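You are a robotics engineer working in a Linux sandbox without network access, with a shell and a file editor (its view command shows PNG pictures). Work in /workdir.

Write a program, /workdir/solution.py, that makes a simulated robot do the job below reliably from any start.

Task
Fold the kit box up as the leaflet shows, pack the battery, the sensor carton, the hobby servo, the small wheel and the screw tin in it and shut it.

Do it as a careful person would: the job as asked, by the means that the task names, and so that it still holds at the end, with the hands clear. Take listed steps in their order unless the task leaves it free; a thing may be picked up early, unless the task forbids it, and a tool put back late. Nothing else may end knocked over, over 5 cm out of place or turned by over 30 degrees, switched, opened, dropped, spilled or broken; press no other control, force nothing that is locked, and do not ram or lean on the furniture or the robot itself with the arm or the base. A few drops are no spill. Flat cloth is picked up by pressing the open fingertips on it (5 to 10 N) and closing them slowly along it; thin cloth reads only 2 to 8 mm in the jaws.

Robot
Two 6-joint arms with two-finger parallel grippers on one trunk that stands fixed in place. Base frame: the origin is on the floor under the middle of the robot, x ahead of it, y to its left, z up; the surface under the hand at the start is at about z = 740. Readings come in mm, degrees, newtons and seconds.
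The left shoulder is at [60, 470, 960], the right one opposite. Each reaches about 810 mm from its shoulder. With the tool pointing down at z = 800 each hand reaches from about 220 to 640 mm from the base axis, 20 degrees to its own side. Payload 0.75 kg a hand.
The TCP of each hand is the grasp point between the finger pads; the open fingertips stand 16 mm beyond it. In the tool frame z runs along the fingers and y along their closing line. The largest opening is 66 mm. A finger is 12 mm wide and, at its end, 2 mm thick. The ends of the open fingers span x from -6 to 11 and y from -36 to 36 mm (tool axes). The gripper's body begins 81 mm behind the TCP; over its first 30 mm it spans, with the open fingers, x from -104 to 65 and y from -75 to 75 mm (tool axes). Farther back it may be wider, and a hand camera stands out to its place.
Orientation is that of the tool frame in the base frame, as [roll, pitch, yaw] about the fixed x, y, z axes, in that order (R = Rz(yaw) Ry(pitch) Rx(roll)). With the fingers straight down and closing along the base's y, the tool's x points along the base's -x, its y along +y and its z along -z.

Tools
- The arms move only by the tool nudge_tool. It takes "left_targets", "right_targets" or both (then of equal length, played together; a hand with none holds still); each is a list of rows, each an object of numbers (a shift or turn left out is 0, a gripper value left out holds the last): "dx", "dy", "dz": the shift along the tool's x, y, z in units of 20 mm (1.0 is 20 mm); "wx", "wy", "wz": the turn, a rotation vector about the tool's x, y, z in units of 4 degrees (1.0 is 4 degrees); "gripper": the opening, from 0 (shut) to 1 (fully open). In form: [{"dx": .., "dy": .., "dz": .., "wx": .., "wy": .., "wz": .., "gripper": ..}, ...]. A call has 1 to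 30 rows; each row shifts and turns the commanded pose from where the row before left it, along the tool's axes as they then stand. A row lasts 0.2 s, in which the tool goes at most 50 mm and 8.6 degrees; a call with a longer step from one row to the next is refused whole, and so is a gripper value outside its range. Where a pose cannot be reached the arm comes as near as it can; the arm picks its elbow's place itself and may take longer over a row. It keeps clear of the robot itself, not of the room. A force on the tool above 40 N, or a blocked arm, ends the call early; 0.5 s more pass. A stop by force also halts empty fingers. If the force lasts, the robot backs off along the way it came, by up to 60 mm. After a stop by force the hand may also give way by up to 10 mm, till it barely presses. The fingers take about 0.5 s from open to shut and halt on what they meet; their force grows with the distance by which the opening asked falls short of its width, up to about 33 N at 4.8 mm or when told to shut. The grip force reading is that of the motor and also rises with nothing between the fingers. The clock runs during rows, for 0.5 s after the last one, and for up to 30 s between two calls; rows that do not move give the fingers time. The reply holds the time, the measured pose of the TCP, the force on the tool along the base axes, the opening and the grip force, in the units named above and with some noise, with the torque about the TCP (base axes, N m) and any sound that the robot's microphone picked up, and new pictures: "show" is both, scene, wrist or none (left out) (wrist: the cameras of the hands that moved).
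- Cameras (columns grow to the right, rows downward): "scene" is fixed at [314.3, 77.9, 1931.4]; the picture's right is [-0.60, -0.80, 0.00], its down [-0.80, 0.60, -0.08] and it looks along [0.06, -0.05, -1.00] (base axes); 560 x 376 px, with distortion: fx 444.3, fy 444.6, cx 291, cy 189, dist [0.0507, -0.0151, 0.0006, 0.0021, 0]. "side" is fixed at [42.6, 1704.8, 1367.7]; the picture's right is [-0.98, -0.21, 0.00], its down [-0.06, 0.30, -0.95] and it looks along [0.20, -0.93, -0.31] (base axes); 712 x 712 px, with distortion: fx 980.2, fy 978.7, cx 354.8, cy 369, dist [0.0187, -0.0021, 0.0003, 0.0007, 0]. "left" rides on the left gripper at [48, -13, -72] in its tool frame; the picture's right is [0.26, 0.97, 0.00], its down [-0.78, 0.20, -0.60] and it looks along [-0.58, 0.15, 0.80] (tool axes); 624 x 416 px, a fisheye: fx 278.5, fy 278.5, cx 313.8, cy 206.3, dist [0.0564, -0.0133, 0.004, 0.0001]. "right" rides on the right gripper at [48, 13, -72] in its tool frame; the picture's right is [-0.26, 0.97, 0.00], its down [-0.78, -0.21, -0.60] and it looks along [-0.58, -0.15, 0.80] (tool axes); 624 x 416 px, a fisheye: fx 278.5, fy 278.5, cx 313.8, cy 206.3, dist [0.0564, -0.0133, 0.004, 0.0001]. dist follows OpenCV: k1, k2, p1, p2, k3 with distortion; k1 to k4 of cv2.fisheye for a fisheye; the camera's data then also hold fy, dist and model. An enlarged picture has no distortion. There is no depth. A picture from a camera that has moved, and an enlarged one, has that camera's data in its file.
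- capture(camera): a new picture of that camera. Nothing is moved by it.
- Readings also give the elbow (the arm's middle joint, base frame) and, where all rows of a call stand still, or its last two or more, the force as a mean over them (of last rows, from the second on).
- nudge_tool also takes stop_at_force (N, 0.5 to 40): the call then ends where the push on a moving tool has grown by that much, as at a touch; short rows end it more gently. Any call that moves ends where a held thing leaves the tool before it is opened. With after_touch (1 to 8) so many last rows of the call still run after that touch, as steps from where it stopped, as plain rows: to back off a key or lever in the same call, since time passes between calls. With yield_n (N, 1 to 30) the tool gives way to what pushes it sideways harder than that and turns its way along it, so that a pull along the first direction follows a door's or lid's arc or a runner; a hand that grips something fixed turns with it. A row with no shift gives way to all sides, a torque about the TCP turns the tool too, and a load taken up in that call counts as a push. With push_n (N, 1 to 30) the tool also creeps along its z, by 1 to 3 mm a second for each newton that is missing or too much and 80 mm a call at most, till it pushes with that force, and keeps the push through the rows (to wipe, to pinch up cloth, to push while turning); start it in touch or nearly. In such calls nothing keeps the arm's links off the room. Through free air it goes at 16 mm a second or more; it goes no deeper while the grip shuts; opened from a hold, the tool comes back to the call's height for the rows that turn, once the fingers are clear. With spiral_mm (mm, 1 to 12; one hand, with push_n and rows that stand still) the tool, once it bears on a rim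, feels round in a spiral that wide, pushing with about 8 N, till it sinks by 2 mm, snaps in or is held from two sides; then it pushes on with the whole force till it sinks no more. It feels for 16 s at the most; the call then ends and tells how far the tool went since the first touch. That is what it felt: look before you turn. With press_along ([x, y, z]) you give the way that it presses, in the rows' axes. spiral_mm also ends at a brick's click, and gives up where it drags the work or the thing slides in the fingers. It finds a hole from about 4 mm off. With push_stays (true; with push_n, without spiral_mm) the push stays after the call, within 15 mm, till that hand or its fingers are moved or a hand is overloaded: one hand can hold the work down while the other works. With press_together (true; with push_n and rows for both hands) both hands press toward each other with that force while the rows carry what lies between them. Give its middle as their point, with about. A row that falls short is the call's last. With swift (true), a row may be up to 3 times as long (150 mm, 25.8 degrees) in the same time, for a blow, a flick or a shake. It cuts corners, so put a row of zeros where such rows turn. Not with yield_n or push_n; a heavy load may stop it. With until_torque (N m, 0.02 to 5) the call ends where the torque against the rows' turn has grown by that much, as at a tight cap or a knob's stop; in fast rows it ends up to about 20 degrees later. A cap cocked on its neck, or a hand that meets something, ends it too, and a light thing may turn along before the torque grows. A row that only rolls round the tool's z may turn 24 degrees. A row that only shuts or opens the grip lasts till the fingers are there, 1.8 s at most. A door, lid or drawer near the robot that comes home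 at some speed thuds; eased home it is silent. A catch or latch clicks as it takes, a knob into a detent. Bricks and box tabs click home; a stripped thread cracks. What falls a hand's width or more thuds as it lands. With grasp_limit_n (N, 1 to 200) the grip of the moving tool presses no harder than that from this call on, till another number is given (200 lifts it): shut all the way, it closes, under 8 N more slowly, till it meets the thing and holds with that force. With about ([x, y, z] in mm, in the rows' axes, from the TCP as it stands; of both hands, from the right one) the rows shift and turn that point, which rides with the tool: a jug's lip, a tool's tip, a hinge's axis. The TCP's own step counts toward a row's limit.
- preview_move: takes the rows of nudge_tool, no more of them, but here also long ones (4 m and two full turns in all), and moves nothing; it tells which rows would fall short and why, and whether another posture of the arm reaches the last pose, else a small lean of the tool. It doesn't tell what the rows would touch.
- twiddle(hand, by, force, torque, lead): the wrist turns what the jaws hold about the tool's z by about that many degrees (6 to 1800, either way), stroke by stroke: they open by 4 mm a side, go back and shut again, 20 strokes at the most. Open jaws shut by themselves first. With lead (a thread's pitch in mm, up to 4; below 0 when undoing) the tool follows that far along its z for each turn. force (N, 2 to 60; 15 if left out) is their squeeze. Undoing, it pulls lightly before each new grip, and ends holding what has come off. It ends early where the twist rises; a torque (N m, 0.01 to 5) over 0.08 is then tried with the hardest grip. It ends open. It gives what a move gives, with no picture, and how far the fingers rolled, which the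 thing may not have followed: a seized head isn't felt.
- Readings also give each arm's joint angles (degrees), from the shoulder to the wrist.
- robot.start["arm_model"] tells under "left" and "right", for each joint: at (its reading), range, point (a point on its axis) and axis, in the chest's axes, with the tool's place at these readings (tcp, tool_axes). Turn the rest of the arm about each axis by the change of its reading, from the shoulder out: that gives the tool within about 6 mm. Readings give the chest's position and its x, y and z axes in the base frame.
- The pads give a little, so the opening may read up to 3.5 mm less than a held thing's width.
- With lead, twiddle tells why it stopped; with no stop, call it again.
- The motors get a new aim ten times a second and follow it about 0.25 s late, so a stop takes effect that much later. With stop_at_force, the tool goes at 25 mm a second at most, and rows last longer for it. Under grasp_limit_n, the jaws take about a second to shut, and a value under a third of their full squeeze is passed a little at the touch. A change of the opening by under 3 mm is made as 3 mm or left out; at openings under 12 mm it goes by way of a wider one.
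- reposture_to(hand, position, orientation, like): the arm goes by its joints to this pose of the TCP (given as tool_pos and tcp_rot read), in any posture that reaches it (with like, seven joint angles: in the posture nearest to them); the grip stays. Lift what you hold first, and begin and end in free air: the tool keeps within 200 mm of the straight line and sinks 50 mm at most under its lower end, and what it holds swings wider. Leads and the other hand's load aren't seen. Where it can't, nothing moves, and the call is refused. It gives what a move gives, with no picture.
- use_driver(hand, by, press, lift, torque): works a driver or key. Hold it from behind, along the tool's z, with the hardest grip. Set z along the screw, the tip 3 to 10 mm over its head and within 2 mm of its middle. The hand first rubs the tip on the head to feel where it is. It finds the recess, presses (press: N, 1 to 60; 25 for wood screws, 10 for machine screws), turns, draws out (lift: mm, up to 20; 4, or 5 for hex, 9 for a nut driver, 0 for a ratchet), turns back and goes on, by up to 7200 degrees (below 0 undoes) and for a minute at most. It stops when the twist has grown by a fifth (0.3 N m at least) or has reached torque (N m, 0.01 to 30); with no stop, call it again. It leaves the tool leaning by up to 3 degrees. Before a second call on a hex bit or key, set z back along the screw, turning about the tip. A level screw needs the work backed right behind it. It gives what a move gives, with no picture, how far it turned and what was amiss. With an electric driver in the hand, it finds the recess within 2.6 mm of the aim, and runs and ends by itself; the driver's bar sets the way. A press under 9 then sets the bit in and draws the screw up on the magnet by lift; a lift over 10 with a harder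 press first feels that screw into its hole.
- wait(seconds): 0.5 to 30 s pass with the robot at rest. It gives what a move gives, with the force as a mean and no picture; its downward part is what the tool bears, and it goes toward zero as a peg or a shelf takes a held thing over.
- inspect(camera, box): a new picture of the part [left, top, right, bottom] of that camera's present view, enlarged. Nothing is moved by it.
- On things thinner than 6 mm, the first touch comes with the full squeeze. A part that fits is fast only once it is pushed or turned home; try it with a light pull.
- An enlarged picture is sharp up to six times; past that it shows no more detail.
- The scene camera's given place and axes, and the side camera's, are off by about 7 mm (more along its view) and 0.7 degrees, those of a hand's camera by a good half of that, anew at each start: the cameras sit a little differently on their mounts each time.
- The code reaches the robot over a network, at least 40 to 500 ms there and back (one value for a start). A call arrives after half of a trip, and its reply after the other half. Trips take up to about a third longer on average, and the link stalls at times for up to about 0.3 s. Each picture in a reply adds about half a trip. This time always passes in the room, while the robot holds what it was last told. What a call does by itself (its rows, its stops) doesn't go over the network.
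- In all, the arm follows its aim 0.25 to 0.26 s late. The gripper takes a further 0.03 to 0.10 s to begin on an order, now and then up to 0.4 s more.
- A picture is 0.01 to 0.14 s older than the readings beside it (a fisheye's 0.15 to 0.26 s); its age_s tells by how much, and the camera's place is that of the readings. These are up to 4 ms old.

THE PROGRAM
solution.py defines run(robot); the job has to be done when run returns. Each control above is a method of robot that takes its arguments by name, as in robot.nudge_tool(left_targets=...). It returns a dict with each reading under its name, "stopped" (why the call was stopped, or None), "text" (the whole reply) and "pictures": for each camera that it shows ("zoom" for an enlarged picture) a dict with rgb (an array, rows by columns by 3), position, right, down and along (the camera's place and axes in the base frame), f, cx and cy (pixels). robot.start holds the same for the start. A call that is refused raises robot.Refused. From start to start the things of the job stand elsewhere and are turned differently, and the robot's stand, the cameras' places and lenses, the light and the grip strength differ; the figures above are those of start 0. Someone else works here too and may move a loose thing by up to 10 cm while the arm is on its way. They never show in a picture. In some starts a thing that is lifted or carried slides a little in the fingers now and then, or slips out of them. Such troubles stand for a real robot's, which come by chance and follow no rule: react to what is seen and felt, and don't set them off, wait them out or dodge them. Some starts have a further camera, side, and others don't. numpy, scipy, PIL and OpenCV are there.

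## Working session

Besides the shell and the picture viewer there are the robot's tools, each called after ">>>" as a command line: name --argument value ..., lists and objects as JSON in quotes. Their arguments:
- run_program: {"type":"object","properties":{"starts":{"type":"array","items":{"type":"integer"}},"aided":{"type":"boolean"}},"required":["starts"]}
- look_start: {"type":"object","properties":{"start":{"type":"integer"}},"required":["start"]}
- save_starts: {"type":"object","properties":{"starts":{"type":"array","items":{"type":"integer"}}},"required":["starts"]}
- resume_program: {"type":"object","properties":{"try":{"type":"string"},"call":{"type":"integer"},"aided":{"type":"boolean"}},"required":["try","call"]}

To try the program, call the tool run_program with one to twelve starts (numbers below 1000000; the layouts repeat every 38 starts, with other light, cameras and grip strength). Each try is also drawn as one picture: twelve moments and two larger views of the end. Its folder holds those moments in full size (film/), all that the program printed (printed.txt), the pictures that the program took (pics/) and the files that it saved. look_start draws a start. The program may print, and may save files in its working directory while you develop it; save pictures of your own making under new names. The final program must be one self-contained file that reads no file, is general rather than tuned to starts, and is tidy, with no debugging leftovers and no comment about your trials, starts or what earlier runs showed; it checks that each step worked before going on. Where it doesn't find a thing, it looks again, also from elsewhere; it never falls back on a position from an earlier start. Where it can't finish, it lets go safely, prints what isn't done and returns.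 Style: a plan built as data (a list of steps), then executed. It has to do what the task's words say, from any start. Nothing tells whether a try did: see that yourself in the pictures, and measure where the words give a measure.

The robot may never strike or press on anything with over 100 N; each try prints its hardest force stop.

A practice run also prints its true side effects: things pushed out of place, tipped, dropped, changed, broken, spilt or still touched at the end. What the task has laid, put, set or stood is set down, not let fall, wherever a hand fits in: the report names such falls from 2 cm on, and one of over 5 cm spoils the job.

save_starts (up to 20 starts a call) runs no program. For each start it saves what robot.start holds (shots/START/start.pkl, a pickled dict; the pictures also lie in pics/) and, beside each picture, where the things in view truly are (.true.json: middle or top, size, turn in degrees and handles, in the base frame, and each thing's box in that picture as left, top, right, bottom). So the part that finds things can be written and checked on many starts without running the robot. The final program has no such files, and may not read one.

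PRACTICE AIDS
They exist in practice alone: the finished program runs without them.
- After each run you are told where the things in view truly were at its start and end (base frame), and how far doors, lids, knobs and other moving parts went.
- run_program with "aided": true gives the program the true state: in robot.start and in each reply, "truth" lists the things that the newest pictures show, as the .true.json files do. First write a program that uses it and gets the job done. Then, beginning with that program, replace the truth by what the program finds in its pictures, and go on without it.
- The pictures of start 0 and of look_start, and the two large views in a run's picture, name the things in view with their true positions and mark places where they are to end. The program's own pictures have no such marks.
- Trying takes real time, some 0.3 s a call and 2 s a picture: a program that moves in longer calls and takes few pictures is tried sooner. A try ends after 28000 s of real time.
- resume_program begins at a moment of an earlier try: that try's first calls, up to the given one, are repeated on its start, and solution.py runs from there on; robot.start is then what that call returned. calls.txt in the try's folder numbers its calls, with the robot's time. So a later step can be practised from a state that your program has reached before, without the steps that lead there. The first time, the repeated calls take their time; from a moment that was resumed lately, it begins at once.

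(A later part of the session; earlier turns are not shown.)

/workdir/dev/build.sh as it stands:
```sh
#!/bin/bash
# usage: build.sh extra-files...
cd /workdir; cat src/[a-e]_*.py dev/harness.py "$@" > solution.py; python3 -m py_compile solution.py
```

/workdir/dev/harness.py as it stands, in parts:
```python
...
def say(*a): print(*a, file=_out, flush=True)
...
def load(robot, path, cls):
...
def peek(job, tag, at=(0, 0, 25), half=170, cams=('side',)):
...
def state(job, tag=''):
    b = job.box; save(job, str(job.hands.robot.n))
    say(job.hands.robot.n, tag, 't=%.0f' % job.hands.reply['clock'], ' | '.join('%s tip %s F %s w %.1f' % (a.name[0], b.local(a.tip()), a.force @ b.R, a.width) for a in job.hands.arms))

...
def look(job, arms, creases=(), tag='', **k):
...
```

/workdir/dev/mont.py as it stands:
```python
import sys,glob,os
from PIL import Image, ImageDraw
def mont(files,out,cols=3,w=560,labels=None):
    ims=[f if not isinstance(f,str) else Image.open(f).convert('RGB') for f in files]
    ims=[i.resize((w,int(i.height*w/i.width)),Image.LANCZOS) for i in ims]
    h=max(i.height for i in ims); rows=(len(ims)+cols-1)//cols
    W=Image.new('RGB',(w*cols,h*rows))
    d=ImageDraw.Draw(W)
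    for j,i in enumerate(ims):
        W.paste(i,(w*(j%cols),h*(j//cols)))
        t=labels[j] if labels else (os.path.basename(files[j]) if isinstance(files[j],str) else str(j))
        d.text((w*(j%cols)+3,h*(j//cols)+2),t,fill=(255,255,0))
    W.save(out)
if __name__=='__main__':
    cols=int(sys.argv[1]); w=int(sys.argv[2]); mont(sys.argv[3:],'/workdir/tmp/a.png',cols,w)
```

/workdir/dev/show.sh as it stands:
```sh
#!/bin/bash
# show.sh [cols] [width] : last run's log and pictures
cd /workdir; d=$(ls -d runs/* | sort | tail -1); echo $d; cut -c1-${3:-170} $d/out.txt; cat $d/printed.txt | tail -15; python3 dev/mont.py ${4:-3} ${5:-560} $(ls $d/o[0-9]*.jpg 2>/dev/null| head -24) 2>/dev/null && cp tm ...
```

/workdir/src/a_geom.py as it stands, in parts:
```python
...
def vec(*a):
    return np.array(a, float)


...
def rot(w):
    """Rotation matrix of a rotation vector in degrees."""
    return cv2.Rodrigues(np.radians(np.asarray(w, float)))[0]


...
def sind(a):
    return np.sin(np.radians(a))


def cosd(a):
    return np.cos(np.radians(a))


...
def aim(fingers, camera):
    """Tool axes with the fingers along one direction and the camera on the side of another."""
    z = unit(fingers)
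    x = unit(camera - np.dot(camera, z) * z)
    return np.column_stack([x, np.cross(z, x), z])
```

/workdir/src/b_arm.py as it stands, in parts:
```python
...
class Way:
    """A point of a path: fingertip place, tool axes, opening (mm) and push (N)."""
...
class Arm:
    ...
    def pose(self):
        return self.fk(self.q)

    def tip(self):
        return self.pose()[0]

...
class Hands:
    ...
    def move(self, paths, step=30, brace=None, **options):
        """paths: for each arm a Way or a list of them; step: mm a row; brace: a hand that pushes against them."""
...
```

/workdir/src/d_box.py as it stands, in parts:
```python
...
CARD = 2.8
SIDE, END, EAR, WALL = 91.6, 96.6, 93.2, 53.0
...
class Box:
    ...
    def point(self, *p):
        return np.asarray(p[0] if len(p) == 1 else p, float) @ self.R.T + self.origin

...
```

View /workdir/tmp/a.png

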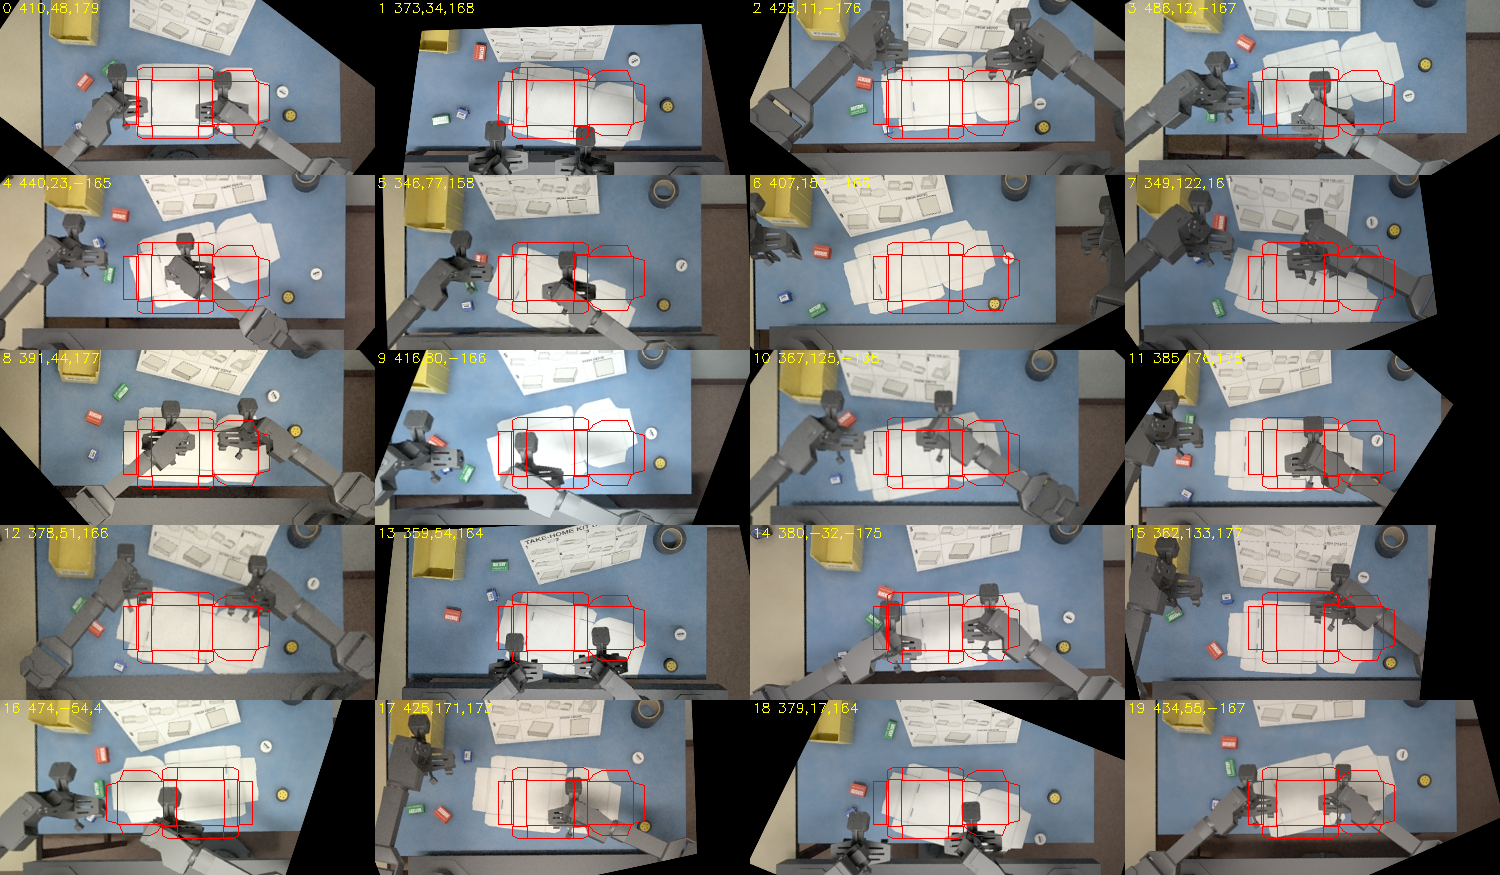

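View /workdir/tmp/b.png

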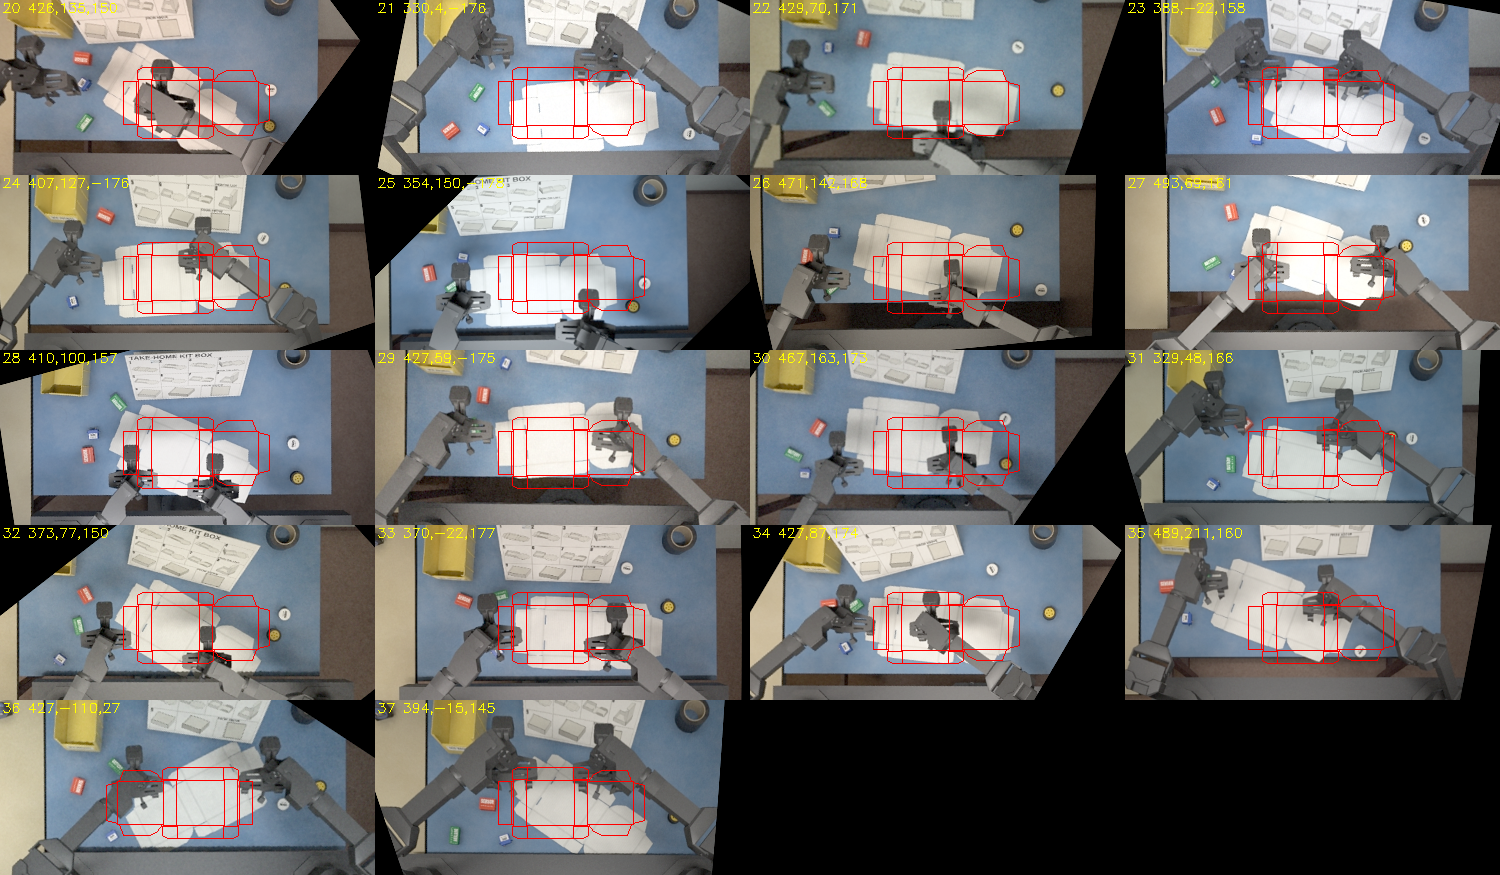

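```bash
cd /workdir
cat > dev/fold2.py <<'E'
def hand_boxes(side):
    """Lower and upper corners of the hand's body, from the fingertips, in tool axes."""
    return np.array([[(-38, -75, -120), (28, 75, -88)], [(35, -13 * side - 13, -114), (62, -13 * side + 13, -84)],
                     [(-118, -22, -156), (-35, 22, -108)], [(-42, -30, -230), (25, 30, -120)]], float)

def hand_points(arm, p, R, width):
    t = np.stack(np.meshgrid(*[(0, .25, .5, .75, 1)] * 3), -1).reshape(-1, 3)
    body = np.vstack([lo + t * (hi - lo) for lo, hi in hand_boxes(arm.side)])
    fingers = [(x, s * (width / 2 + 2.5 + .42 * min(h, 55)), -h) for h in (0, 20, 40, 60, 80) for s in (1, -1) for x in (-5 - .35 * min(h, 65), 5 + .3 * min(h, 65))]
    return np.vstack([body, fingers]) @ R.T + p

def hand_gap(arm, p, R, width, points, fingers=True):
    Q = (points - p) @ R
    boxes = hand_boxes(arm.side)
    gap = np.linalg.norm(np.maximum(np.maximum(boxes[:, :1] - Q, Q - boxes[:, 1:]), 0), axis=2).min()
    if fingers:
        h, y = (-Q[:, 2]).clip(0, 88), np.abs(Q[:, 1]) - width / 2
        out = np.c_[np.maximum(Q[:, 0] - 5 - .3 * h.clip(0, 65), -Q[:, 0] - 5 - .35 * h.clip(0, 65)),
                    np.maximum(.09 * h - y, y - 2.5 - .42 * h.clip(0, 55)), np.abs(-Q[:, 2] - h)]
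        gap = min(gap, np.linalg.norm(out.clip(0), axis=1).min())
    return gap

class Cut:
    """The upright plane across a crease on the table; u points out of it."""
    def __init__(s, box, at, out, camera, pitch):
        s.origin, s.u, s.camera, s.pitch = box.point(*at, 0), box.R @ vec(*out, 0), box.R @ vec(*camera, 0), pitch
    def v(s, u, z): return s.u * u + Z * z
    def R(s, tilt):
        """tilt: the hand leans outward."""
        return rot(np.cross(Z, s.u) * tilt) @ aim(-Z * cosd(s.pitch) - s.camera * sind(s.pitch), s.camera)
    def way(s, u, z, tilt, half, push=(0, 0), **k):
        """half: how far the point (u, z) lies outward of the middle between the fingertips."""
        R = s.R(tilt)
        return Way(s.origin + s.v(u - half * cosd(tilt), z + half * sind(tilt)) - R[:, 2] * 4.85 * abs(np.tan(np.radians(s.pitch))), R, push=s.v(*push), **k)
    def finger(s, arm, sign=1):
        p, R = arm.pose(); p = p + R[:, 1] * np.sign(R[:, 1] @ s.u) * sign * arm.width / 2 + R[:, 2] * 4.85 * abs(np.tan(np.radians(s.pitch))) - s.origin
        return vec(p @ s.u, p[2], p @ np.cross(s.u, Z))

def moment(length, angle): return 2.4e-2 * length * (angle + 6 - .58 * max(0, angle - 20))
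def rest_after(most): return min(most, 6) + .58 * max(0, most - 20)
def polar(r, t): return r * vec(cosd(t), sind(t))

def flap_ways(cut, L, length, rest, most, tilt=4, H=6.):
    def at(t, h, share=1., down=0., **k):
        under = vec(0, CARD / 2) + polar(CARD / 2, t - 90)
        if t <= 90:
            q, push = under + polar(L, t) - (0, h), vec(-max(H, moment(length, t) / L), -down)
        else:
            q = under + polar(L - h, t)
            push = (polar(1, t + 90) - polar(min(.5, (t - 90) / 100), t)) * moment(length, t) / (L - h)
        return cut.way(*q, tilt, 33, push * share, **k)
    def land(t, h):
        u, z = polar(L, t) - (0, h)
        return [cut.way(u + 6, z + 6, tilt, 33, step=10), cut.way(u + 5, z, tilt, 33, (0, -3 * (z < 1)), step=3), at(t, h, down=1.5 * (z < 1), step=2.5, dwell=1)]
    ways = [cut.way(L * cosd(rest) + 8, L * sind(rest) + 20, tilt, 33, grip=66)]
    if rest < 4:
        ways += land(0, 0) + [at(13, 0, step=3), cut.way(L + 6, 10, tilt, 33, step=4)]
        rest = 6
    h = min(14, L * sind(rest))
    ways += land(rest, h)
    first = len(ways)
    for t in np.linspace(rest, most, int((most - rest) / 7) + 2)[1:]:
        ways.append(at(t, np.interp(t, (55, 90), (h, 14)), down=np.interp(t, (45, 65), (0, 5)), step=8))
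    end = rest_after(most)
    back = [at(t, 14, .8 * (t - end) / (most - end), step=12) for t in np.linspace(most, end, 7)[1:]]
    u = max(0, L * cosd(end)) + 10
    return ways, back + [cut.way(u, L - 14, tilt, 33, step=10), cut.way(u, L + 25, tilt, 33)]

def hold(job, arm, p, R, force=22):
    p = p - R[:, 2] * 4.85 * abs(R[2, 0] / R[2, 2])
    job.hands.move({arm: [Way(p + Z * 70, R, 0), Way(p + Z * (CARD + 6), R), Way(p + Z * CARD, R, push=(0, 0, -force), step=2)]}, step=25)
def lift(job, arm, by=60):
    p, R = arm.pose(); job.hands.move({arm: [Way(p + Z, R, step=.5), Way(p + Z * by, R)]}, step=20)
def gaps(job, arm, other, ways):
    pts = hand_points(other, *other.pose(), other.width)
    say('   hand gap', min(hand_gap(arm, w.p, w.R, 66, pts) for w in ways).round())
def lean(box, toward, angle, camera):
    return box.R @ aim(-Z * cosd(angle) - vec(*toward, 0) * sind(angle), vec(*camera, 0))
E
cat > dev/e14.py <<'E'
def run(robot):
    job = load(robot, '008_start0/ck_cal.pkl', Job)
    H, box = job.hands, job.box; F, K = H.arms; P = box.point
    H.move({K: Way(P(0, 120, 120), lean(box, (0, 1), 20, (0, 1)), 0), F: Way(P(60, -90, 110), lean(box, (0, -1), 15, (0, -1)))})
    for s in (1, -1):
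        name = ('side', s)
        hold(job, K, P(-s * 40, 70, 0), lean(box, (0, 1), 20, (0, 1))); state(job, 'held')
        cut = Cut(box, (s * SIDE, -55), (s, 0), (0, -1), 18)
        H.move({F: cut.way(50, 90, 4, 33, dwell=1)}, show='wrist'); look(job, [F], [('side', 1)] if s < 0 else [], 'pre')
        cut = Cut(box, (s * SIDE, -55), (s, 0), (0, -1), 18)
        ways, back = flap_ways(cut, 51.7, 186, 0, 135); gaps(job, F, K, ways + back)
        H.move({F: ways[:4]}, brace=K); state(job, 'in'); say(cut.finger(F))
        H.move({F: ways[4:6]}, brace=K); state(job, 'p1'); peek(job, 'p1', (s * 80, 0, 30), 120)
        H.move({F: ways[6:]}, brace=K); state(job, 'most'); say(cut.finger(F), F.goal[0] - F.tip())
        H.move({F: back}, brace=K); box.fold[name] = 72
        H.move({F: Way(P(0, -110, 120), cut.R(0), dwell=1)}, show='wrist'); look(job, [F, K], [name], 'rel'); peek(job, 'rel')
        if s > 0: lift(job, K, 20)
    state(job, 'end')
E
dev/build.sh dev/job0.py dev/fold2.py dev/e14.py
```

```text
(no output)
```

>>> resume_program --try "008_start0" --call 8 --aided true

```text
start 0: the program ran to its end; ended at 65 s after 22 calls; force stops 2, the hardest at 50 N; side effects: none; picture: runs/019_start0/film.png
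truly, at the start (base frame, mm): kit box middle [410.0, 48.0, 741.0], turned 179.0 degrees; battery middle [540.0, 304.0, 749.0], turned 128.0 degrees; kit box inside top [410.0, 46.0, 743.0], turned 179.0 degrees; sensor carton middle [483.0, 406.0, 750.0], turned -41.0 degrees; hobby servo middle [301.0, 436.0, 750.0], turned 20.0 degrees; small wheel middle [341.0, -412.0, 750.0], turned 125.0 degrees; screw tin middle [435.0, -381.0, 750.0], turned 57.0 degrees; kit box right back ear middle [289.0, -72.0, 741.0], turned to 0.0 degrees (shut 90.0, open 0.0); kit box back wall middle [407.0, -76.0, 741.0], turned to -0.0 degrees (shut 90.0, open 0.0); kit box right lid wing middle [296.0, -194.0, 741.0], turned to 0.0 degrees (shut 90.0, open 0.0); kit box lid middle [404.0, -194.0, 741.0], turned to 0.0 degrees (shut 90.0, open 0.0); kit box right side middle [292.0, 51.0, 741.0], turned to 0.0 degrees (shut 90.0, open 0.0); kit box wall top middle [414.0, 201.0, 741.0], turned to -0.0 degrees (shut 90.0, open 0.0); kit box front wall middle [413.0, 171.0, 741.0], turned to -0.0 degrees (shut 90.0, open 0.0); kit box inner wall middle [415.0, 230.0, 741.0], turned to -0.0 degrees (shut 90.0, open 0.0); kit box right front ear middle [295.0, 173.0, 741.0], turned to -0.0 degrees (shut 90.0, open 0.0)
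truly, at the end (base frame, mm): kit box middle [390.0, 41.0, 742.0], turned -180.0 degrees; battery middle [540.0, 304.0, 749.0], turned 128.0 degrees; kit box inside top [390.0, 40.0, 743.0], turned -180.0 degrees; sensor carton middle [483.0, 406.0, 750.0], turned -41.0 degrees; hobby servo middle [301.0, 436.0, 750.0], turned 20.0 degrees; small wheel middle [341.0, -412.0, 750.0], turned 125.0 degrees; screw tin middle [435.0, -381.0, 750.0], turned 57.0 degrees; kit box back wall middle [391.0, -82.0, 742.0], turned to -0.0 degrees (shut 90.0, open 0.0); kit box right back ear middle [273.0, -82.0, 742.0], turned to 0.6 degrees (shut 90.0, open 0.0); kit box left back ear middle [509.0, -80.0, 742.0], turned to 0.3 degrees (shut 90.0, open 0.0); kit box front wall middle [389.0, 165.0, 742.0], turned to 0.0 degrees (shut 90.0, open 0.0); kit box wall top middle [388.0, 194.0, 742.0], turned to -0.0 degrees (shut 90.0, open 0.0); kit box right side middle [271.0, 40.0, 742.0], turned to 0.3 degrees (shut 90.0, open 0.0); kit box left side middle [508.0, 42.0, 742.0], turned to -0.0 degrees (shut 90.0, open 0.0); kit box inner wall middle [388.0, 224.0, 742.0], turned to -0.0 degrees (shut 90.0, open 0.0); kit box lid middle [392.0, -200.0, 741.0], turned to 0.0 degrees (shut 90.0, open 0.0)
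truly, parts that move: kit box right back ear turns from 90 (shut) to 0 (open) degrees: 0 at the start, 0 to 0.6 on the way, 0.6 at the end; kit box back wall turns from 90 (shut) to 0 (open) degrees: -0 at the start, -0 to 0.2 on the way, -0 at the end; kit box right lid wing turns from 90 (shut) to 0 (open) degrees: 0 at the start, 0 to 0 on the way, 0 at the end; kit box lid turns from 90 (shut) to 0 (open) degrees: 0 at the start, -0.2 to 0 on the way, 0 at the end; kit box right side turns from 90 (shut) to 0 (open) degrees: 0 at the start, 0 to 0.5 on the way, 0.3 at the end; kit box wall top turns from 90 (shut) to 0 (open) degrees: -0 at the start, -0 to -0 on the way, -0 at the end; kit box front wall turns from 90 (shut) to 0 (open) degrees: -0 at the start, -0 to 0.1 on the way, 0 at the end; kit box inner wall turns from 90 (shut) to 0 (open) degrees: -0 at the start, -0 to -0 on the way, -0 at the end
```

```bash
cd /workdir; dev/show.sh 2 600 230
```

```text
runs/019_start0
10 held t=28 l tip [ 60.  -89.  111.3] F [ 1.9 -0.6  1.1] w 65.9 | r tip [-38.4  73.1   3.3] F [ 3.4  5.5 33. ] w 0.0
11 look pre [408.8  41.4 178. ] moved [-1.1 -1.2 -0.1]  all 213/220 0.1s |  box [410.0, 48.0, 741.0] 179.0
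   hand gap 40.0
12 in t=33 l tip [109.3 -57.9   4.6] F [ 7.1 -3.1  4.8] w 65.9 | r tip [-39.6  71.6   3.3] F [-3.3  1.5 33.4] w 0.0
[50.5  1.1  2. ]
13 p1 t=34 l tip [116.3 -55.4  13.7] F [-1.5  2.8 -1.1] w 65.9 | r tip [-39.6  71.5   3.4] F [-0.7 -0.4 33.4] w 0.0
14 p1 side  box [411.0, 48.0, 741.0] 178.0
15 !! {'stopped': 'stopped in row 8 (right hand): the force on the tool passed its limit at 43 N (the readings are from after the stop); the commanded pose is now the measured one', 'stopped in row 8 (right hand)': 'the force on t
15 most t=37 l tip [108.8 -58.3   4.9] F [-3.1 -0.4  2.5] w 65.6 | r tip [-37.7  70.5   4.1] F [1.6 1.6 2.7] w 9.7
[49.8  1.3  2.5] [75.5 -5.5 27.9]
18 look rel [411.6  43.5 177.2] moved [ 2.8  2.1 -0.8] Rside=64(13/15) all 189/203 0.2s |  box [413.0, 49.0, 741.0] 178.0
19 rel side  box [413.0, 49.0, 741.0] 178.0
21 !! {'stopped': 'stopped in row 10 (right hand): the force on the tool passed its limit at 50 N (the readings are from after the stop); the commanded pose is now the measured one', 'stopped in row 10 (right hand)': 'the force on
21 held t=47 l tip [   9.4 -104.1  118.1] F [ 1.2 -1.4  0.5] w 65.9 | r tip [41.2 73.3  4.2] F [1.3 1.6 7.8] w 0.0
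22 look pre [413.7  45.2 177.2] moved [ 2.1  1.7 -0. ] Rside=64(0/0) all 147/148 0.1s | Rback_ear=1 box [413.0, 49.0, 741.0] 178.0
   hand gap 41.0
23 in t=52 l tip [-97.1 -44.7   5.5] F [-6.3  1.5  1.4] w 65.9 | r tip [32.1 82.1  4.7] F [1.4 1.2 0.1] w 0.0
[38.2  1.7 11.6]
24 p1 t=54 l tip [-110.8  -52.2   13.3] F [ 4.7 -1.9  1.3] w 65.9 | r tip [30.8 80.9  5.1] F [-1.  -0.8 -0.2] w 0.0
25 p1 side Rback_ear=1 box [404.0, 41.0, 742.0] 178.0
26 most t=60 l tip [-12.2 -49.9  22.1] F [-3.5  2.2 -1.8] w 65.9 | r tip [22.7 84.5  5.9] F [1.1 0.9 0. ] w 0.0
[-46.8  17.5   6.6] [21.1  4.5 10.7]
29 look rel [396.4  38.1 178.5] moved [-17.4  -7.2   1.3] Lside=78(17/34) all 125/201 0.2s | Rback_ear=1 box [390.0, 41.0, 742.0] -180.0
30 rel side Rback_ear=1 box [390.0, 41.0, 742.0] -180.0
30 end t=65 l tip [ -13.8 -115.2  118.7] F [-3.1  2.   0.1] w 65.9 | r tip [ 6.2 76.9  6.1] F [-0.7 -0.2 -0.2] w 0.0
```

View /workdir/tmp/a.png

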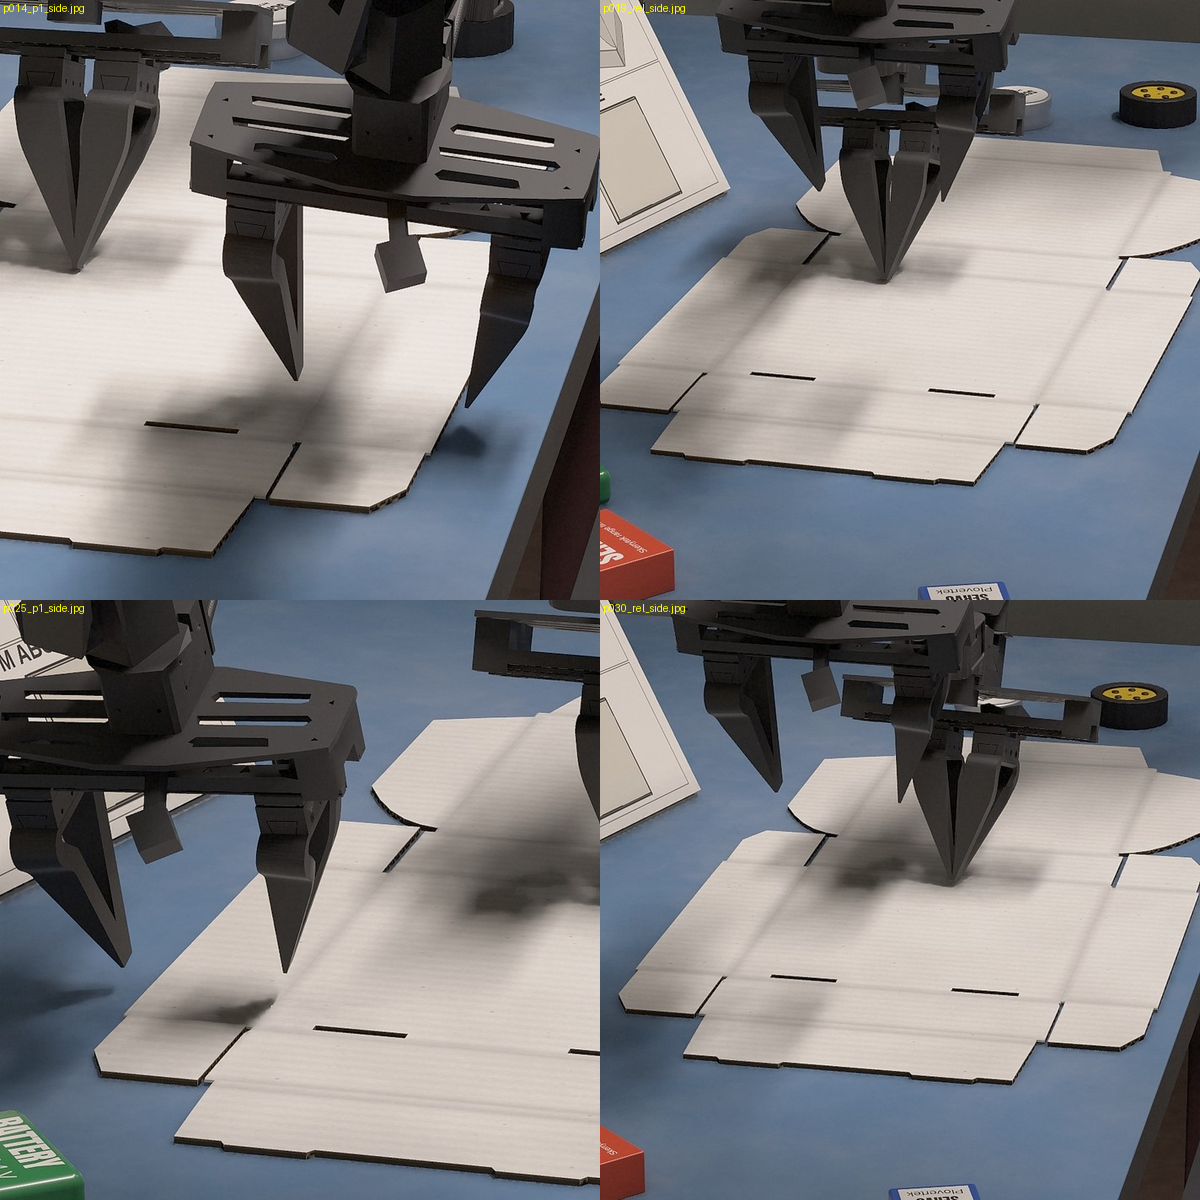

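```bash
cd /workdir; cat > dev/e15.py <<'E'
def run(robot):
    job = load(robot, '008_start0/ck_cal.pkl', Job)
    H, box = job.hands, job.box; F, K = H.arms; P = box.point; s = 1; L = 51.7; name = ('side', s)
    H.move({K: Way(P(0, 120, 120), lean(box, (0, 1), 20, (0, 1)), 0), F: Way(P(60, -90, 110), lean(box, (0, -1), 15, (0, -1)))})
    hold(job, K, P(-s * 40, 70, 0), lean(box, (0, 1), 20, (0, 1)), 15); state(job, 'held')
    for pitch, tilt, Hh, down, step in [(0, 4, 6, 2, 3), (18, 4, 6, 4, 1.5), (0, 20, 6, 3, 3), (0, 3, 3, 3, 1.5)]:
        say('---', pitch, tilt, Hh, down, step)
        cut = Cut(box, (s * SIDE, -55), (s, 0), (0, -1), pitch)
        H.move({F: cut.way(56, 50, tilt, 33, dwell=1)}, show='wrist'); look(job, [F], [name], 'pre')
        if box.fold[name] > 1.5:
            H.move({F: [cut.way(40, 15, 4, 33), cut.way(40, 2.8, 4, 33, (0, -5), step=4, dwell=1), cut.way(40, 15, 4, 33, step=5)]}); box.fold[name] = 0
        cut = Cut(box, (s * SIDE, -55), (s, 0), (0, -1), pitch)
        H.move({F: [cut.way(L + 7, 8, tilt, 33), cut.way(L + 6, 0, tilt, 33, (0, -4), step=3)]}, step=10); say('  land', cut.finger(F), F.force @ box.R)
        H.move({F: cut.way(L, 0, tilt, 33, (-Hh, -down), step=2, dwell=1)}, brace=K); say('  in', cut.finger(F), F.force @ box.R)
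        peek(job, 'in', (143, -55, 8), 35)
        H.move({F: cut.way(L, 3, tilt, 33, (-Hh, 0), step=step)}, brace=K); say('  up3', cut.finger(F), F.force @ box.R)
        peek(job, 'up3', (143, -55, 8), 35)
        H.move({F: cut.way(L - 1, 10, tilt, 33, (-Hh, 0), step=step)}, brace=K); say('  up10', cut.finger(F), F.force @ box.R)
        peek(job, 'up10', (143, -55, 8), 35)
        H.move({F: cut.way(L + 6, 12, tilt, 33, step=4)}, brace=K)
    state(job, 'end')
E
dev/build.sh dev/job0.py dev/fold2.py dev/e15.py
```

```text
(no output)
```

>>> resume_program --try "008_start0" --call 8 --aided true

```text
start 0: the program ran to its end; ended at 74 s after 40 calls; force stops 0; side effects: kit box is still touched; picture: runs/020_start0/film.png
truly, at the start (base frame, mm): kit box middle [410.0, 48.0, 741.0], turned 179.0 degrees; battery middle [540.0, 304.0, 749.0], turned 128.0 degrees; kit box inside top [410.0, 46.0, 743.0], turned 179.0 degrees; sensor carton middle [483.0, 406.0, 750.0], turned -41.0 degrees; hobby servo middle [301.0, 436.0, 750.0], turned 20.0 degrees; small wheel middle [341.0, -412.0, 750.0], turned 125.0 degrees; screw tin middle [435.0, -381.0, 750.0], turned 57.0 degrees; kit box right back ear middle [289.0, -72.0, 741.0], turned to 0.0 degrees (shut 90.0, open 0.0); kit box back wall middle [407.0, -76.0, 741.0], turned to -0.0 degrees (shut 90.0, open 0.0); kit box right lid wing middle [296.0, -194.0, 741.0], turned to 0.0 degrees (shut 90.0, open 0.0); kit box lid middle [404.0, -194.0, 741.0], turned to 0.0 degrees (shut 90.0, open 0.0); kit box right side middle [292.0, 51.0, 741.0], turned to 0.0 degrees (shut 90.0, open 0.0); kit box wall top middle [414.0, 201.0, 741.0], turned to -0.0 degrees (shut 90.0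, open 0.0); kit box front wall middle [413.0, 171.0, 741.0], turned to -0.0 degrees (shut 90.0, open 0.0); kit box inner wall middle [415.0, 230.0, 741.0], turned to -0.0 degrees (shut 90.0, open 0.0); kit box right front ear middle [295.0, 173.0, 741.0], turned to -0.0 degrees (shut 90.0, open 0.0)
truly, at the end (base frame, mm): kit box middle [414.0, 50.0, 741.0], turned 177.0 degrees; battery middle [540.0, 304.0, 749.0], turned 128.0 degrees; kit box inside top [414.0, 48.0, 743.0], turned 177.0 degrees; sensor carton middle [483.0, 406.0, 750.0], turned -41.0 degrees; hobby servo middle [301.0, 436.0, 750.0], turned 20.0 degrees; small wheel middle [341.0, -412.0, 750.0], turned 125.0 degrees; screw tin middle [435.0, -381.0, 750.0], turned 57.0 degrees; kit box right side middle [296.0, 56.0, 742.0], turned to 0.9 degrees (shut 90.0, open 0.0); kit box back wall middle [407.0, -73.0, 742.0], turned to 0.2 degrees (shut 90.0, open 0.0); kit box right front ear middle [303.0, 179.0, 742.0], turned to 0.1 degrees (shut 90.0, open 0.0); kit box left back ear middle [525.0, -79.0, 742.0], turned to 0.1 degrees (shut 90.0, open 0.0); kit box left side middle [532.0, 44.0, 742.0], turned to 0.1 degrees (shut 90.0, open 0.0); kit box front wall middle [420.0, 173.0, 742.0], turned to -0.0 degrees (shut 90.0, open 0.0); kit box wall top middle [422.0, 203.0, 742.0], turned to -0.0 degrees (shut 90.0, open 0.0); kit box right back ear middle [289.0, -66.0, 742.0], turned to 0.2 degrees (shut 90.0, open 0.0); kit box lid middle [401.0, -191.0, 742.0], turned to -0.2 degrees (shut 90.0, open 0.0)
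truly, parts that move: kit box right back ear turns from 90 (shut) to 0 (open) degrees: 0 at the start, 0 to 0.2 on the way, 0.2 at the end; kit box back wall turns from 90 (shut) to 0 (open) degrees: -0 at the start, -0 to 0.2 on the way, 0.2 at the end; kit box right lid wing turns from 90 (shut) to 0 (open) degrees: 0 at the start, 0 to 0 on the way, 0 at the end; kit box lid turns from 90 (shut) to 0 (open) degrees: 0 at the start, -0.2 to 0 on the way, -0.2 at the end; kit box right side turns from 90 (shut) to 0 (open) degrees: 0 at the start, 0 to 5.9 on the way, 0.9 at the end; kit box wall top turns from 90 (shut) to 0 (open) degrees: -0 at the start, -0 to -0 on the way, -0 at the end; kit box front wall turns from 90 (shut) to 0 (open) degrees: -0 at the start, -0 to -0 on the way, -0 at the end; kit box inner wall turns from 90 (shut) to 0 (open) degrees: -0 at the start, -0 to -0 on the way, -0 at the end
```

```bash
cd /workdir; dev/show.sh 3 400 200
```

```text
runs/020_start0
10 held t=28 l tip [ 59.6 -88.8 111.7] F [ 2.9 -2.3  0.6] w 65.9 | r tip [-38.9  72.7   3.2] F [ 4.5  6.9 28. ] w 0.0
--- 0 4 6 2 3
11 look pre [409.8  41.9 177.8] moved [-0.1 -0.7 -0.2] Rside=0(38/38) all 227/235 0.1s |  box [410.0, 48.0, 741.0] 179.0
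  land [59.3  1.   0.9] [ 1.5 -4.  10.4]
  in [51.4  0.7  1.3] [ 9.  -5.1  5.7]
14 in side  box [411.0, 48.0, 741.0] 179.0
  up3 [51.2  1.2  1.6] [ 4.  -0.1 -1.6]
16 up3 side Rside=1 box [411.0, 48.0, 741.0] 178.0
  up10 [50.4  5.6  2.6] [ 3.4 -0.2 -4.1]
18 up10 side Rside=5 box [411.0, 48.0, 741.0] 178.0
--- 18 4 6 4 1.5
20 look pre [409.6  43.  177.6] moved [-0.1  1.1 -0.2] Rside=2(38/39) all 219/228 0.1s | Rside=1 box [411.0, 48.0, 741.0] 178.0
  land [59.4  1.5 -0.3] [ 4.7 -6.6 14.6]
  in [59.3  1.1 -0.4] [13.8 -8.  15.9]
24 in side  box [411.0, 49.0, 741.0] 178.0
  up3 [49.4  2.2  2.5] [ 6.1 -3.9 -1.5]
26 up3 side  box [412.0, 49.0, 741.0] 178.0
  up10 [44.2  9.8  3.1] [-0.5  0.9 -1.2]
28 up10 side Rside=1 box [412.0, 49.0, 741.0] 178.0
--- 0 20 6 3 3
30 look pre [411.3  42.  177.1] moved [ 1.7 -1.  -0.6] Rside=1(33/35) all 252/263 0.1s | Rside=1 box [412.0, 49.0, 741.0] 178.0
  land [59.8  1.9  0.8] [ 4.4 -6.  16.2]
  in [57.2  1.7 -0.5] [11.4 -7.6 11.8]
33 in side Rside=1 box [412.0, 49.0, 741.0] 178.0
  up3 [50.2  1.9  0.8] [ 7.9 -2.9 -1.1]
35 up3 side Rside=1 box [413.0, 49.0, 741.0] 177.0
  up10 [49.   6.7  2.6] [ 3.5 -0.2 -3.5]
37 up10 side Rside=6 box [414.0, 50.0, 741.0] 177.0
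--- 0 3 3 3 1.5
39 look pre [412.3  44.3 176.4] moved [ 0.9  2.3 -0.7] Rside=2(38/38) all 212/220 0.1s |  box [414.0, 50.0, 741.0] 177.0
  land [58.3  0.8 -0.1] [ 3.1 -3.6 11.1]
  in [57.4  0.7 -0.4] [ 9.5 -4.8  8.6]
43 in side  box [414.0, 50.0, 741.0] 177.0
  up3 [50.1  1.3  2.7] [ 3.3 -1.7 -1.7]
45 up3 side  box [414.0, 50.0, 741.0] 177.0
  up10 [46.2 10.8  1.6] [ 0.  -0.4 -1.7]
47 up10 side Rside=1 box [414.0, 50.0, 741.0] 177.0
48 end t=74 l tip [117.5 -54.7  13.2] F [-1.6  3.2 -2.1] w 65.9 | r tip [-39.8  72.1   3.7] F [ 2.2  3.8 23.8] w 0.0
```

View /workdir/tmp/a.png

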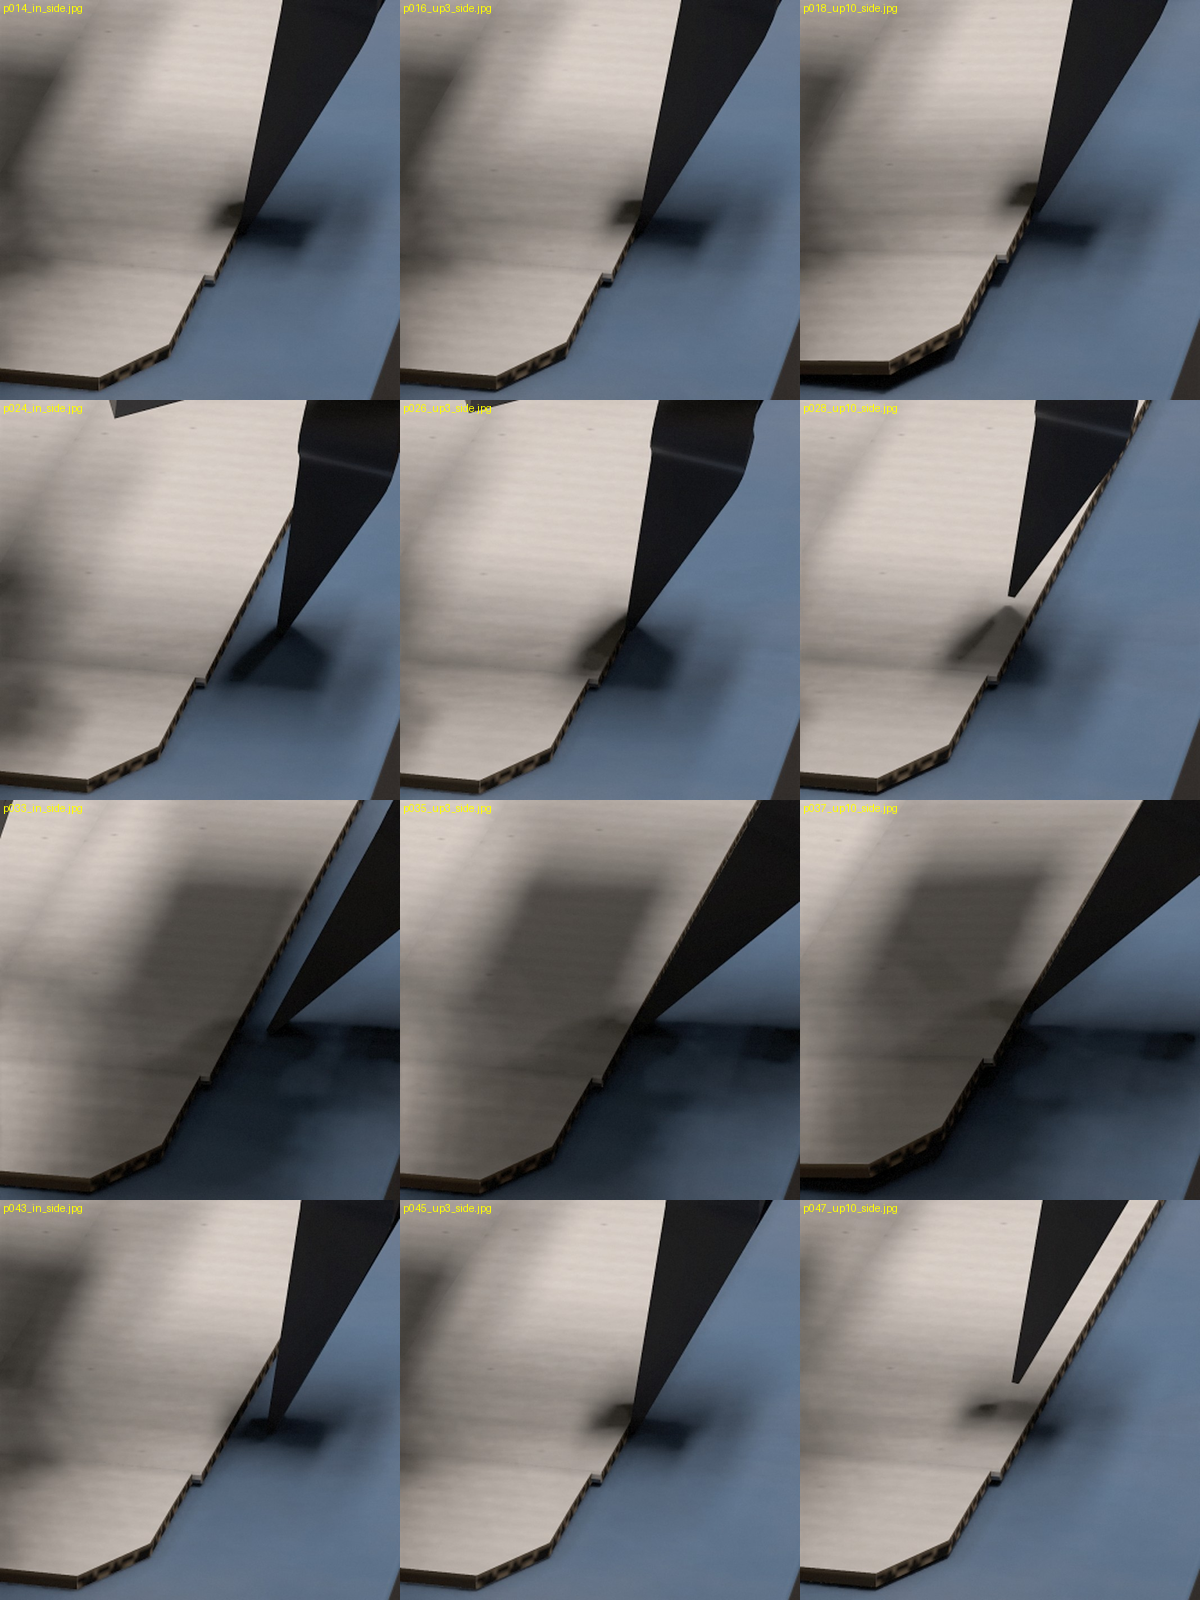

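```bash
cd /workdir
cat > dev/e15.py <<'E'
def run(robot):
    job = load(robot, '008_start0/ck_cal.pkl', Job)
    H, box = job.hands, job.box; F, K = H.arms; P = box.point; s = 1; L = 51.7; name = ('side', s)
    H.move({K: Way(P(0, 120, 120), lean(box, (0, 1), 20, (0, 1)), 0), F: Way(P(60, -90, 110), lean(box, (0, -1), 15, (0, -1)))})
    hold(job, K, P(0, 80, 0), lean(box, (0, 1), 20, (0, 1)), 15); state(job, 'held')
    for s, pitch, tilt, Hh, V in [(1, 15, 4, 7, 2.5), (1, 0, 4, 7, 2.5), (1, 15, 15, 7, 2.5), (-1, 8, 4, 7, 2.5), (-1, 20, 4, 7, 2.5), (-1, 8, 4, 9, 2.5)]:
        say('---', s, pitch, tilt, Hh, V); name = ('side', s)
        cut = Cut(box, (s * SIDE, -70), (s, 0), (0, -1), pitch)
        H.move({F: cut.way(56, 50, tilt, 33, dwell=1)}, show='wrist'); look(job, [F], [name], 'pre')
        if box.fold[name] > 1.5:
            H.move({F: [cut.way(40, 15, 4, 33), cut.way(40, 2.8, 4, 33, (0, -6), step=4, dwell=1), cut.way(40, 15, 4, 33, step=5)]}); box.fold[name] = 0
        cut = Cut(box, (s * SIDE, -70), (s, 0), (0, -1), pitch)
        H.move({F: [cut.way(L + 4, 8, tilt, 33), cut.way(L + 3, .7, tilt, 33, (0, -2), step=3)]}, step=10); say('  land', cut.finger(F), F.force @ box.R)
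        H.move({F: cut.way(L, .7, tilt, 33, (-Hh, -1.5), step=1.5, dwell=1)}, brace=K); say('  in', cut.finger(F), F.force @ box.R)
        H.move({F: [cut.way(L, 2, tilt, 33, (-Hh, V / 2), step=.4), cut.way(L - .3, 6, tilt, 33, (-Hh, V), step=2), cut.way(L - 1.5, 13, tilt, 33, (-Hh, V * .7), step=3)]}, brace=K); say('  up', cut.finger(F), F.force @ box.R)
        peek(job, 'up', (s * 143, -70, 8), 35)
        H.move({F: cut.way(L + 6, 12, tilt, 33, step=4)}, brace=K)
    state(job, 'end')
E
dev/build.sh dev/job0.py dev/fold2.py dev/e15.py
```

```text
(no output)
```

>>> resume_program --try "008_start0" --call 8 --aided true

```text
start 0: the program crashed; ended at 66 s after 24 calls; force stops 0; side effects: kit box is still touched; picture: runs/021_start0/film.png
truly, at the start (base frame, mm): kit box middle [410.0, 48.0, 741.0], turned 179.0 degrees; battery middle [540.0, 304.0, 749.0], turned 128.0 degrees; kit box inside top [410.0, 46.0, 743.0], turned 179.0 degrees; sensor carton middle [483.0, 406.0, 750.0], turned -41.0 degrees; hobby servo middle [301.0, 436.0, 750.0], turned 20.0 degrees; small wheel middle [341.0, -412.0, 750.0], turned 125.0 degrees; screw tin middle [435.0, -381.0, 750.0], turned 57.0 degrees; kit box right back ear middle [289.0, -72.0, 741.0], turned to 0.0 degrees (shut 90.0, open 0.0); kit box back wall middle [407.0, -76.0, 741.0], turned to -0.0 degrees (shut 90.0, open 0.0); kit box right lid wing middle [296.0, -194.0, 741.0], turned to 0.0 degrees (shut 90.0, open 0.0); kit box lid middle [404.0, -194.0, 741.0], turned to 0.0 degrees (shut 90.0, open 0.0); kit box right side middle [292.0, 51.0, 741.0], turned to 0.0 degrees (shut 90.0, open 0.0); kit box wall top middle [414.0, 201.0, 741.0], turned to -0.0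 degrees (shut 90.0, open 0.0); kit box front wall middle [413.0, 171.0, 741.0], turned to -0.0 degrees (shut 90.0, open 0.0); kit box inner wall middle [415.0, 230.0, 741.0], turned to -0.0 degrees (shut 90.0, open 0.0); kit box right front ear middle [295.0, 173.0, 741.0], turned to -0.0 degrees (shut 90.0, open 0.0)
truly, at the end (base frame, mm): kit box middle [414.0, 49.0, 741.0], turned 177.0 degrees; battery middle [540.0, 304.0, 749.0], turned 128.0 degrees; kit box inside top [414.0, 47.0, 743.0], turned 177.0 degrees; sensor carton middle [483.0, 406.0, 750.0], turned -41.0 degrees; hobby servo middle [301.0, 436.0, 750.0], turned 20.0 degrees; small wheel middle [341.0, -412.0, 750.0], turned 125.0 degrees; screw tin middle [435.0, -381.0, 750.0], turned 57.0 degrees; kit box back wall middle [407.0, -74.0, 742.0], turned to 0.3 degrees (shut 90.0, open 0.0); kit box left front ear middle [539.0, 164.0, 742.0], turned to 0.2 degrees (shut 90.0, open 0.0); kit box left side middle [532.0, 42.0, 741.0], turned to 0.1 degrees (shut 90.0, open 0.0); kit box front wall middle [422.0, 172.0, 742.0], turned to 0.1 degrees (shut 90.0, open 0.0); kit box right back ear middle [290.0, -67.0, 742.0], turned to 1.2 degrees (shut 90.0, open 0.0); kit box left back ear middle [525.0, -80.0, 742.0], turned to 1.4 degrees (shut 90.0, open 0.0); kit box wall top middle [423.0, 202.0, 742.0], turned to -0.0 degrees (shut 90.0, open 0.0); kit box right side middle [296.0, 56.0, 742.0], turned to 0.8 degrees (shut 90.0, open 0.0); kit box inner wall middle [425.0, 231.0, 742.0], turned to -0.0 degrees (shut 90.0, open 0.0)
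truly, parts that move: kit box right back ear turns from 90 (shut) to 0 (open) degrees: 0 at the start, 0 to 1.2 on the way, 1.2 at the end; kit box back wall turns from 90 (shut) to 0 (open) degrees: -0 at the start, -0 to 1.6 on the way, 0.3 at the end; kit box right lid wing turns from 90 (shut) to 0 (open) degrees: 0 at the start, 0 to 0 on the way, 0 at the end; kit box lid turns from 90 (shut) to 0 (open) degrees: 0 at the start, -0.3 to 0 on the way, -0.3 at the end; kit box right side turns from 90 (shut) to 0 (open) degrees: 0 at the start, 0 to 6.3 on the way, 0.8 at the end; kit box wall top turns from 90 (shut) to 0 (open) degrees: -0 at the start, -0 to -0 on the way, -0 at the end; kit box front wall turns from 90 (shut) to 0 (open) degrees: -0 at the start, -0 to 0.1 on the way, 0.1 at the end; kit box inner wall turns from 90 (shut) to 0 (open) degrees: -0 at the start, -0.1 to -0 on the way, -0 at the end
Traceback (most recent call last):
  File "solution.py", line 942, in run
    H.move({F: [cut.way(L + 4, 8, tilt, 33), cut.way(L + 3, .7, tilt, 33, (0, -2), step=3)]}, step=10); say('  land', cut.finger(F), F.force @ box.R)
    ~~~~~~^^^^^^^^^^^^^^^^^^^^^^^^^^^^^^^^^^^^^^^^^^^^^^^^^^^^^^^^^^^^^^^^^^^^^^^^^^^^^^^^^^^^^^^^^^^^
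  File "solution.py", line 241, in move
    tracks = {arm: arm.stations(ways, step) for arm, ways in paths.items()}
                   ~~~~~~~~~~~~^^^^^^^^^^^^
  File "solution.py", line 177, in stations
    raise Failed('the %s arm cannot reach %s' % (self.name, np.round(way.p)))
<run_path>.Failed: the left arm cannot reach [534. 106. 751.]
```

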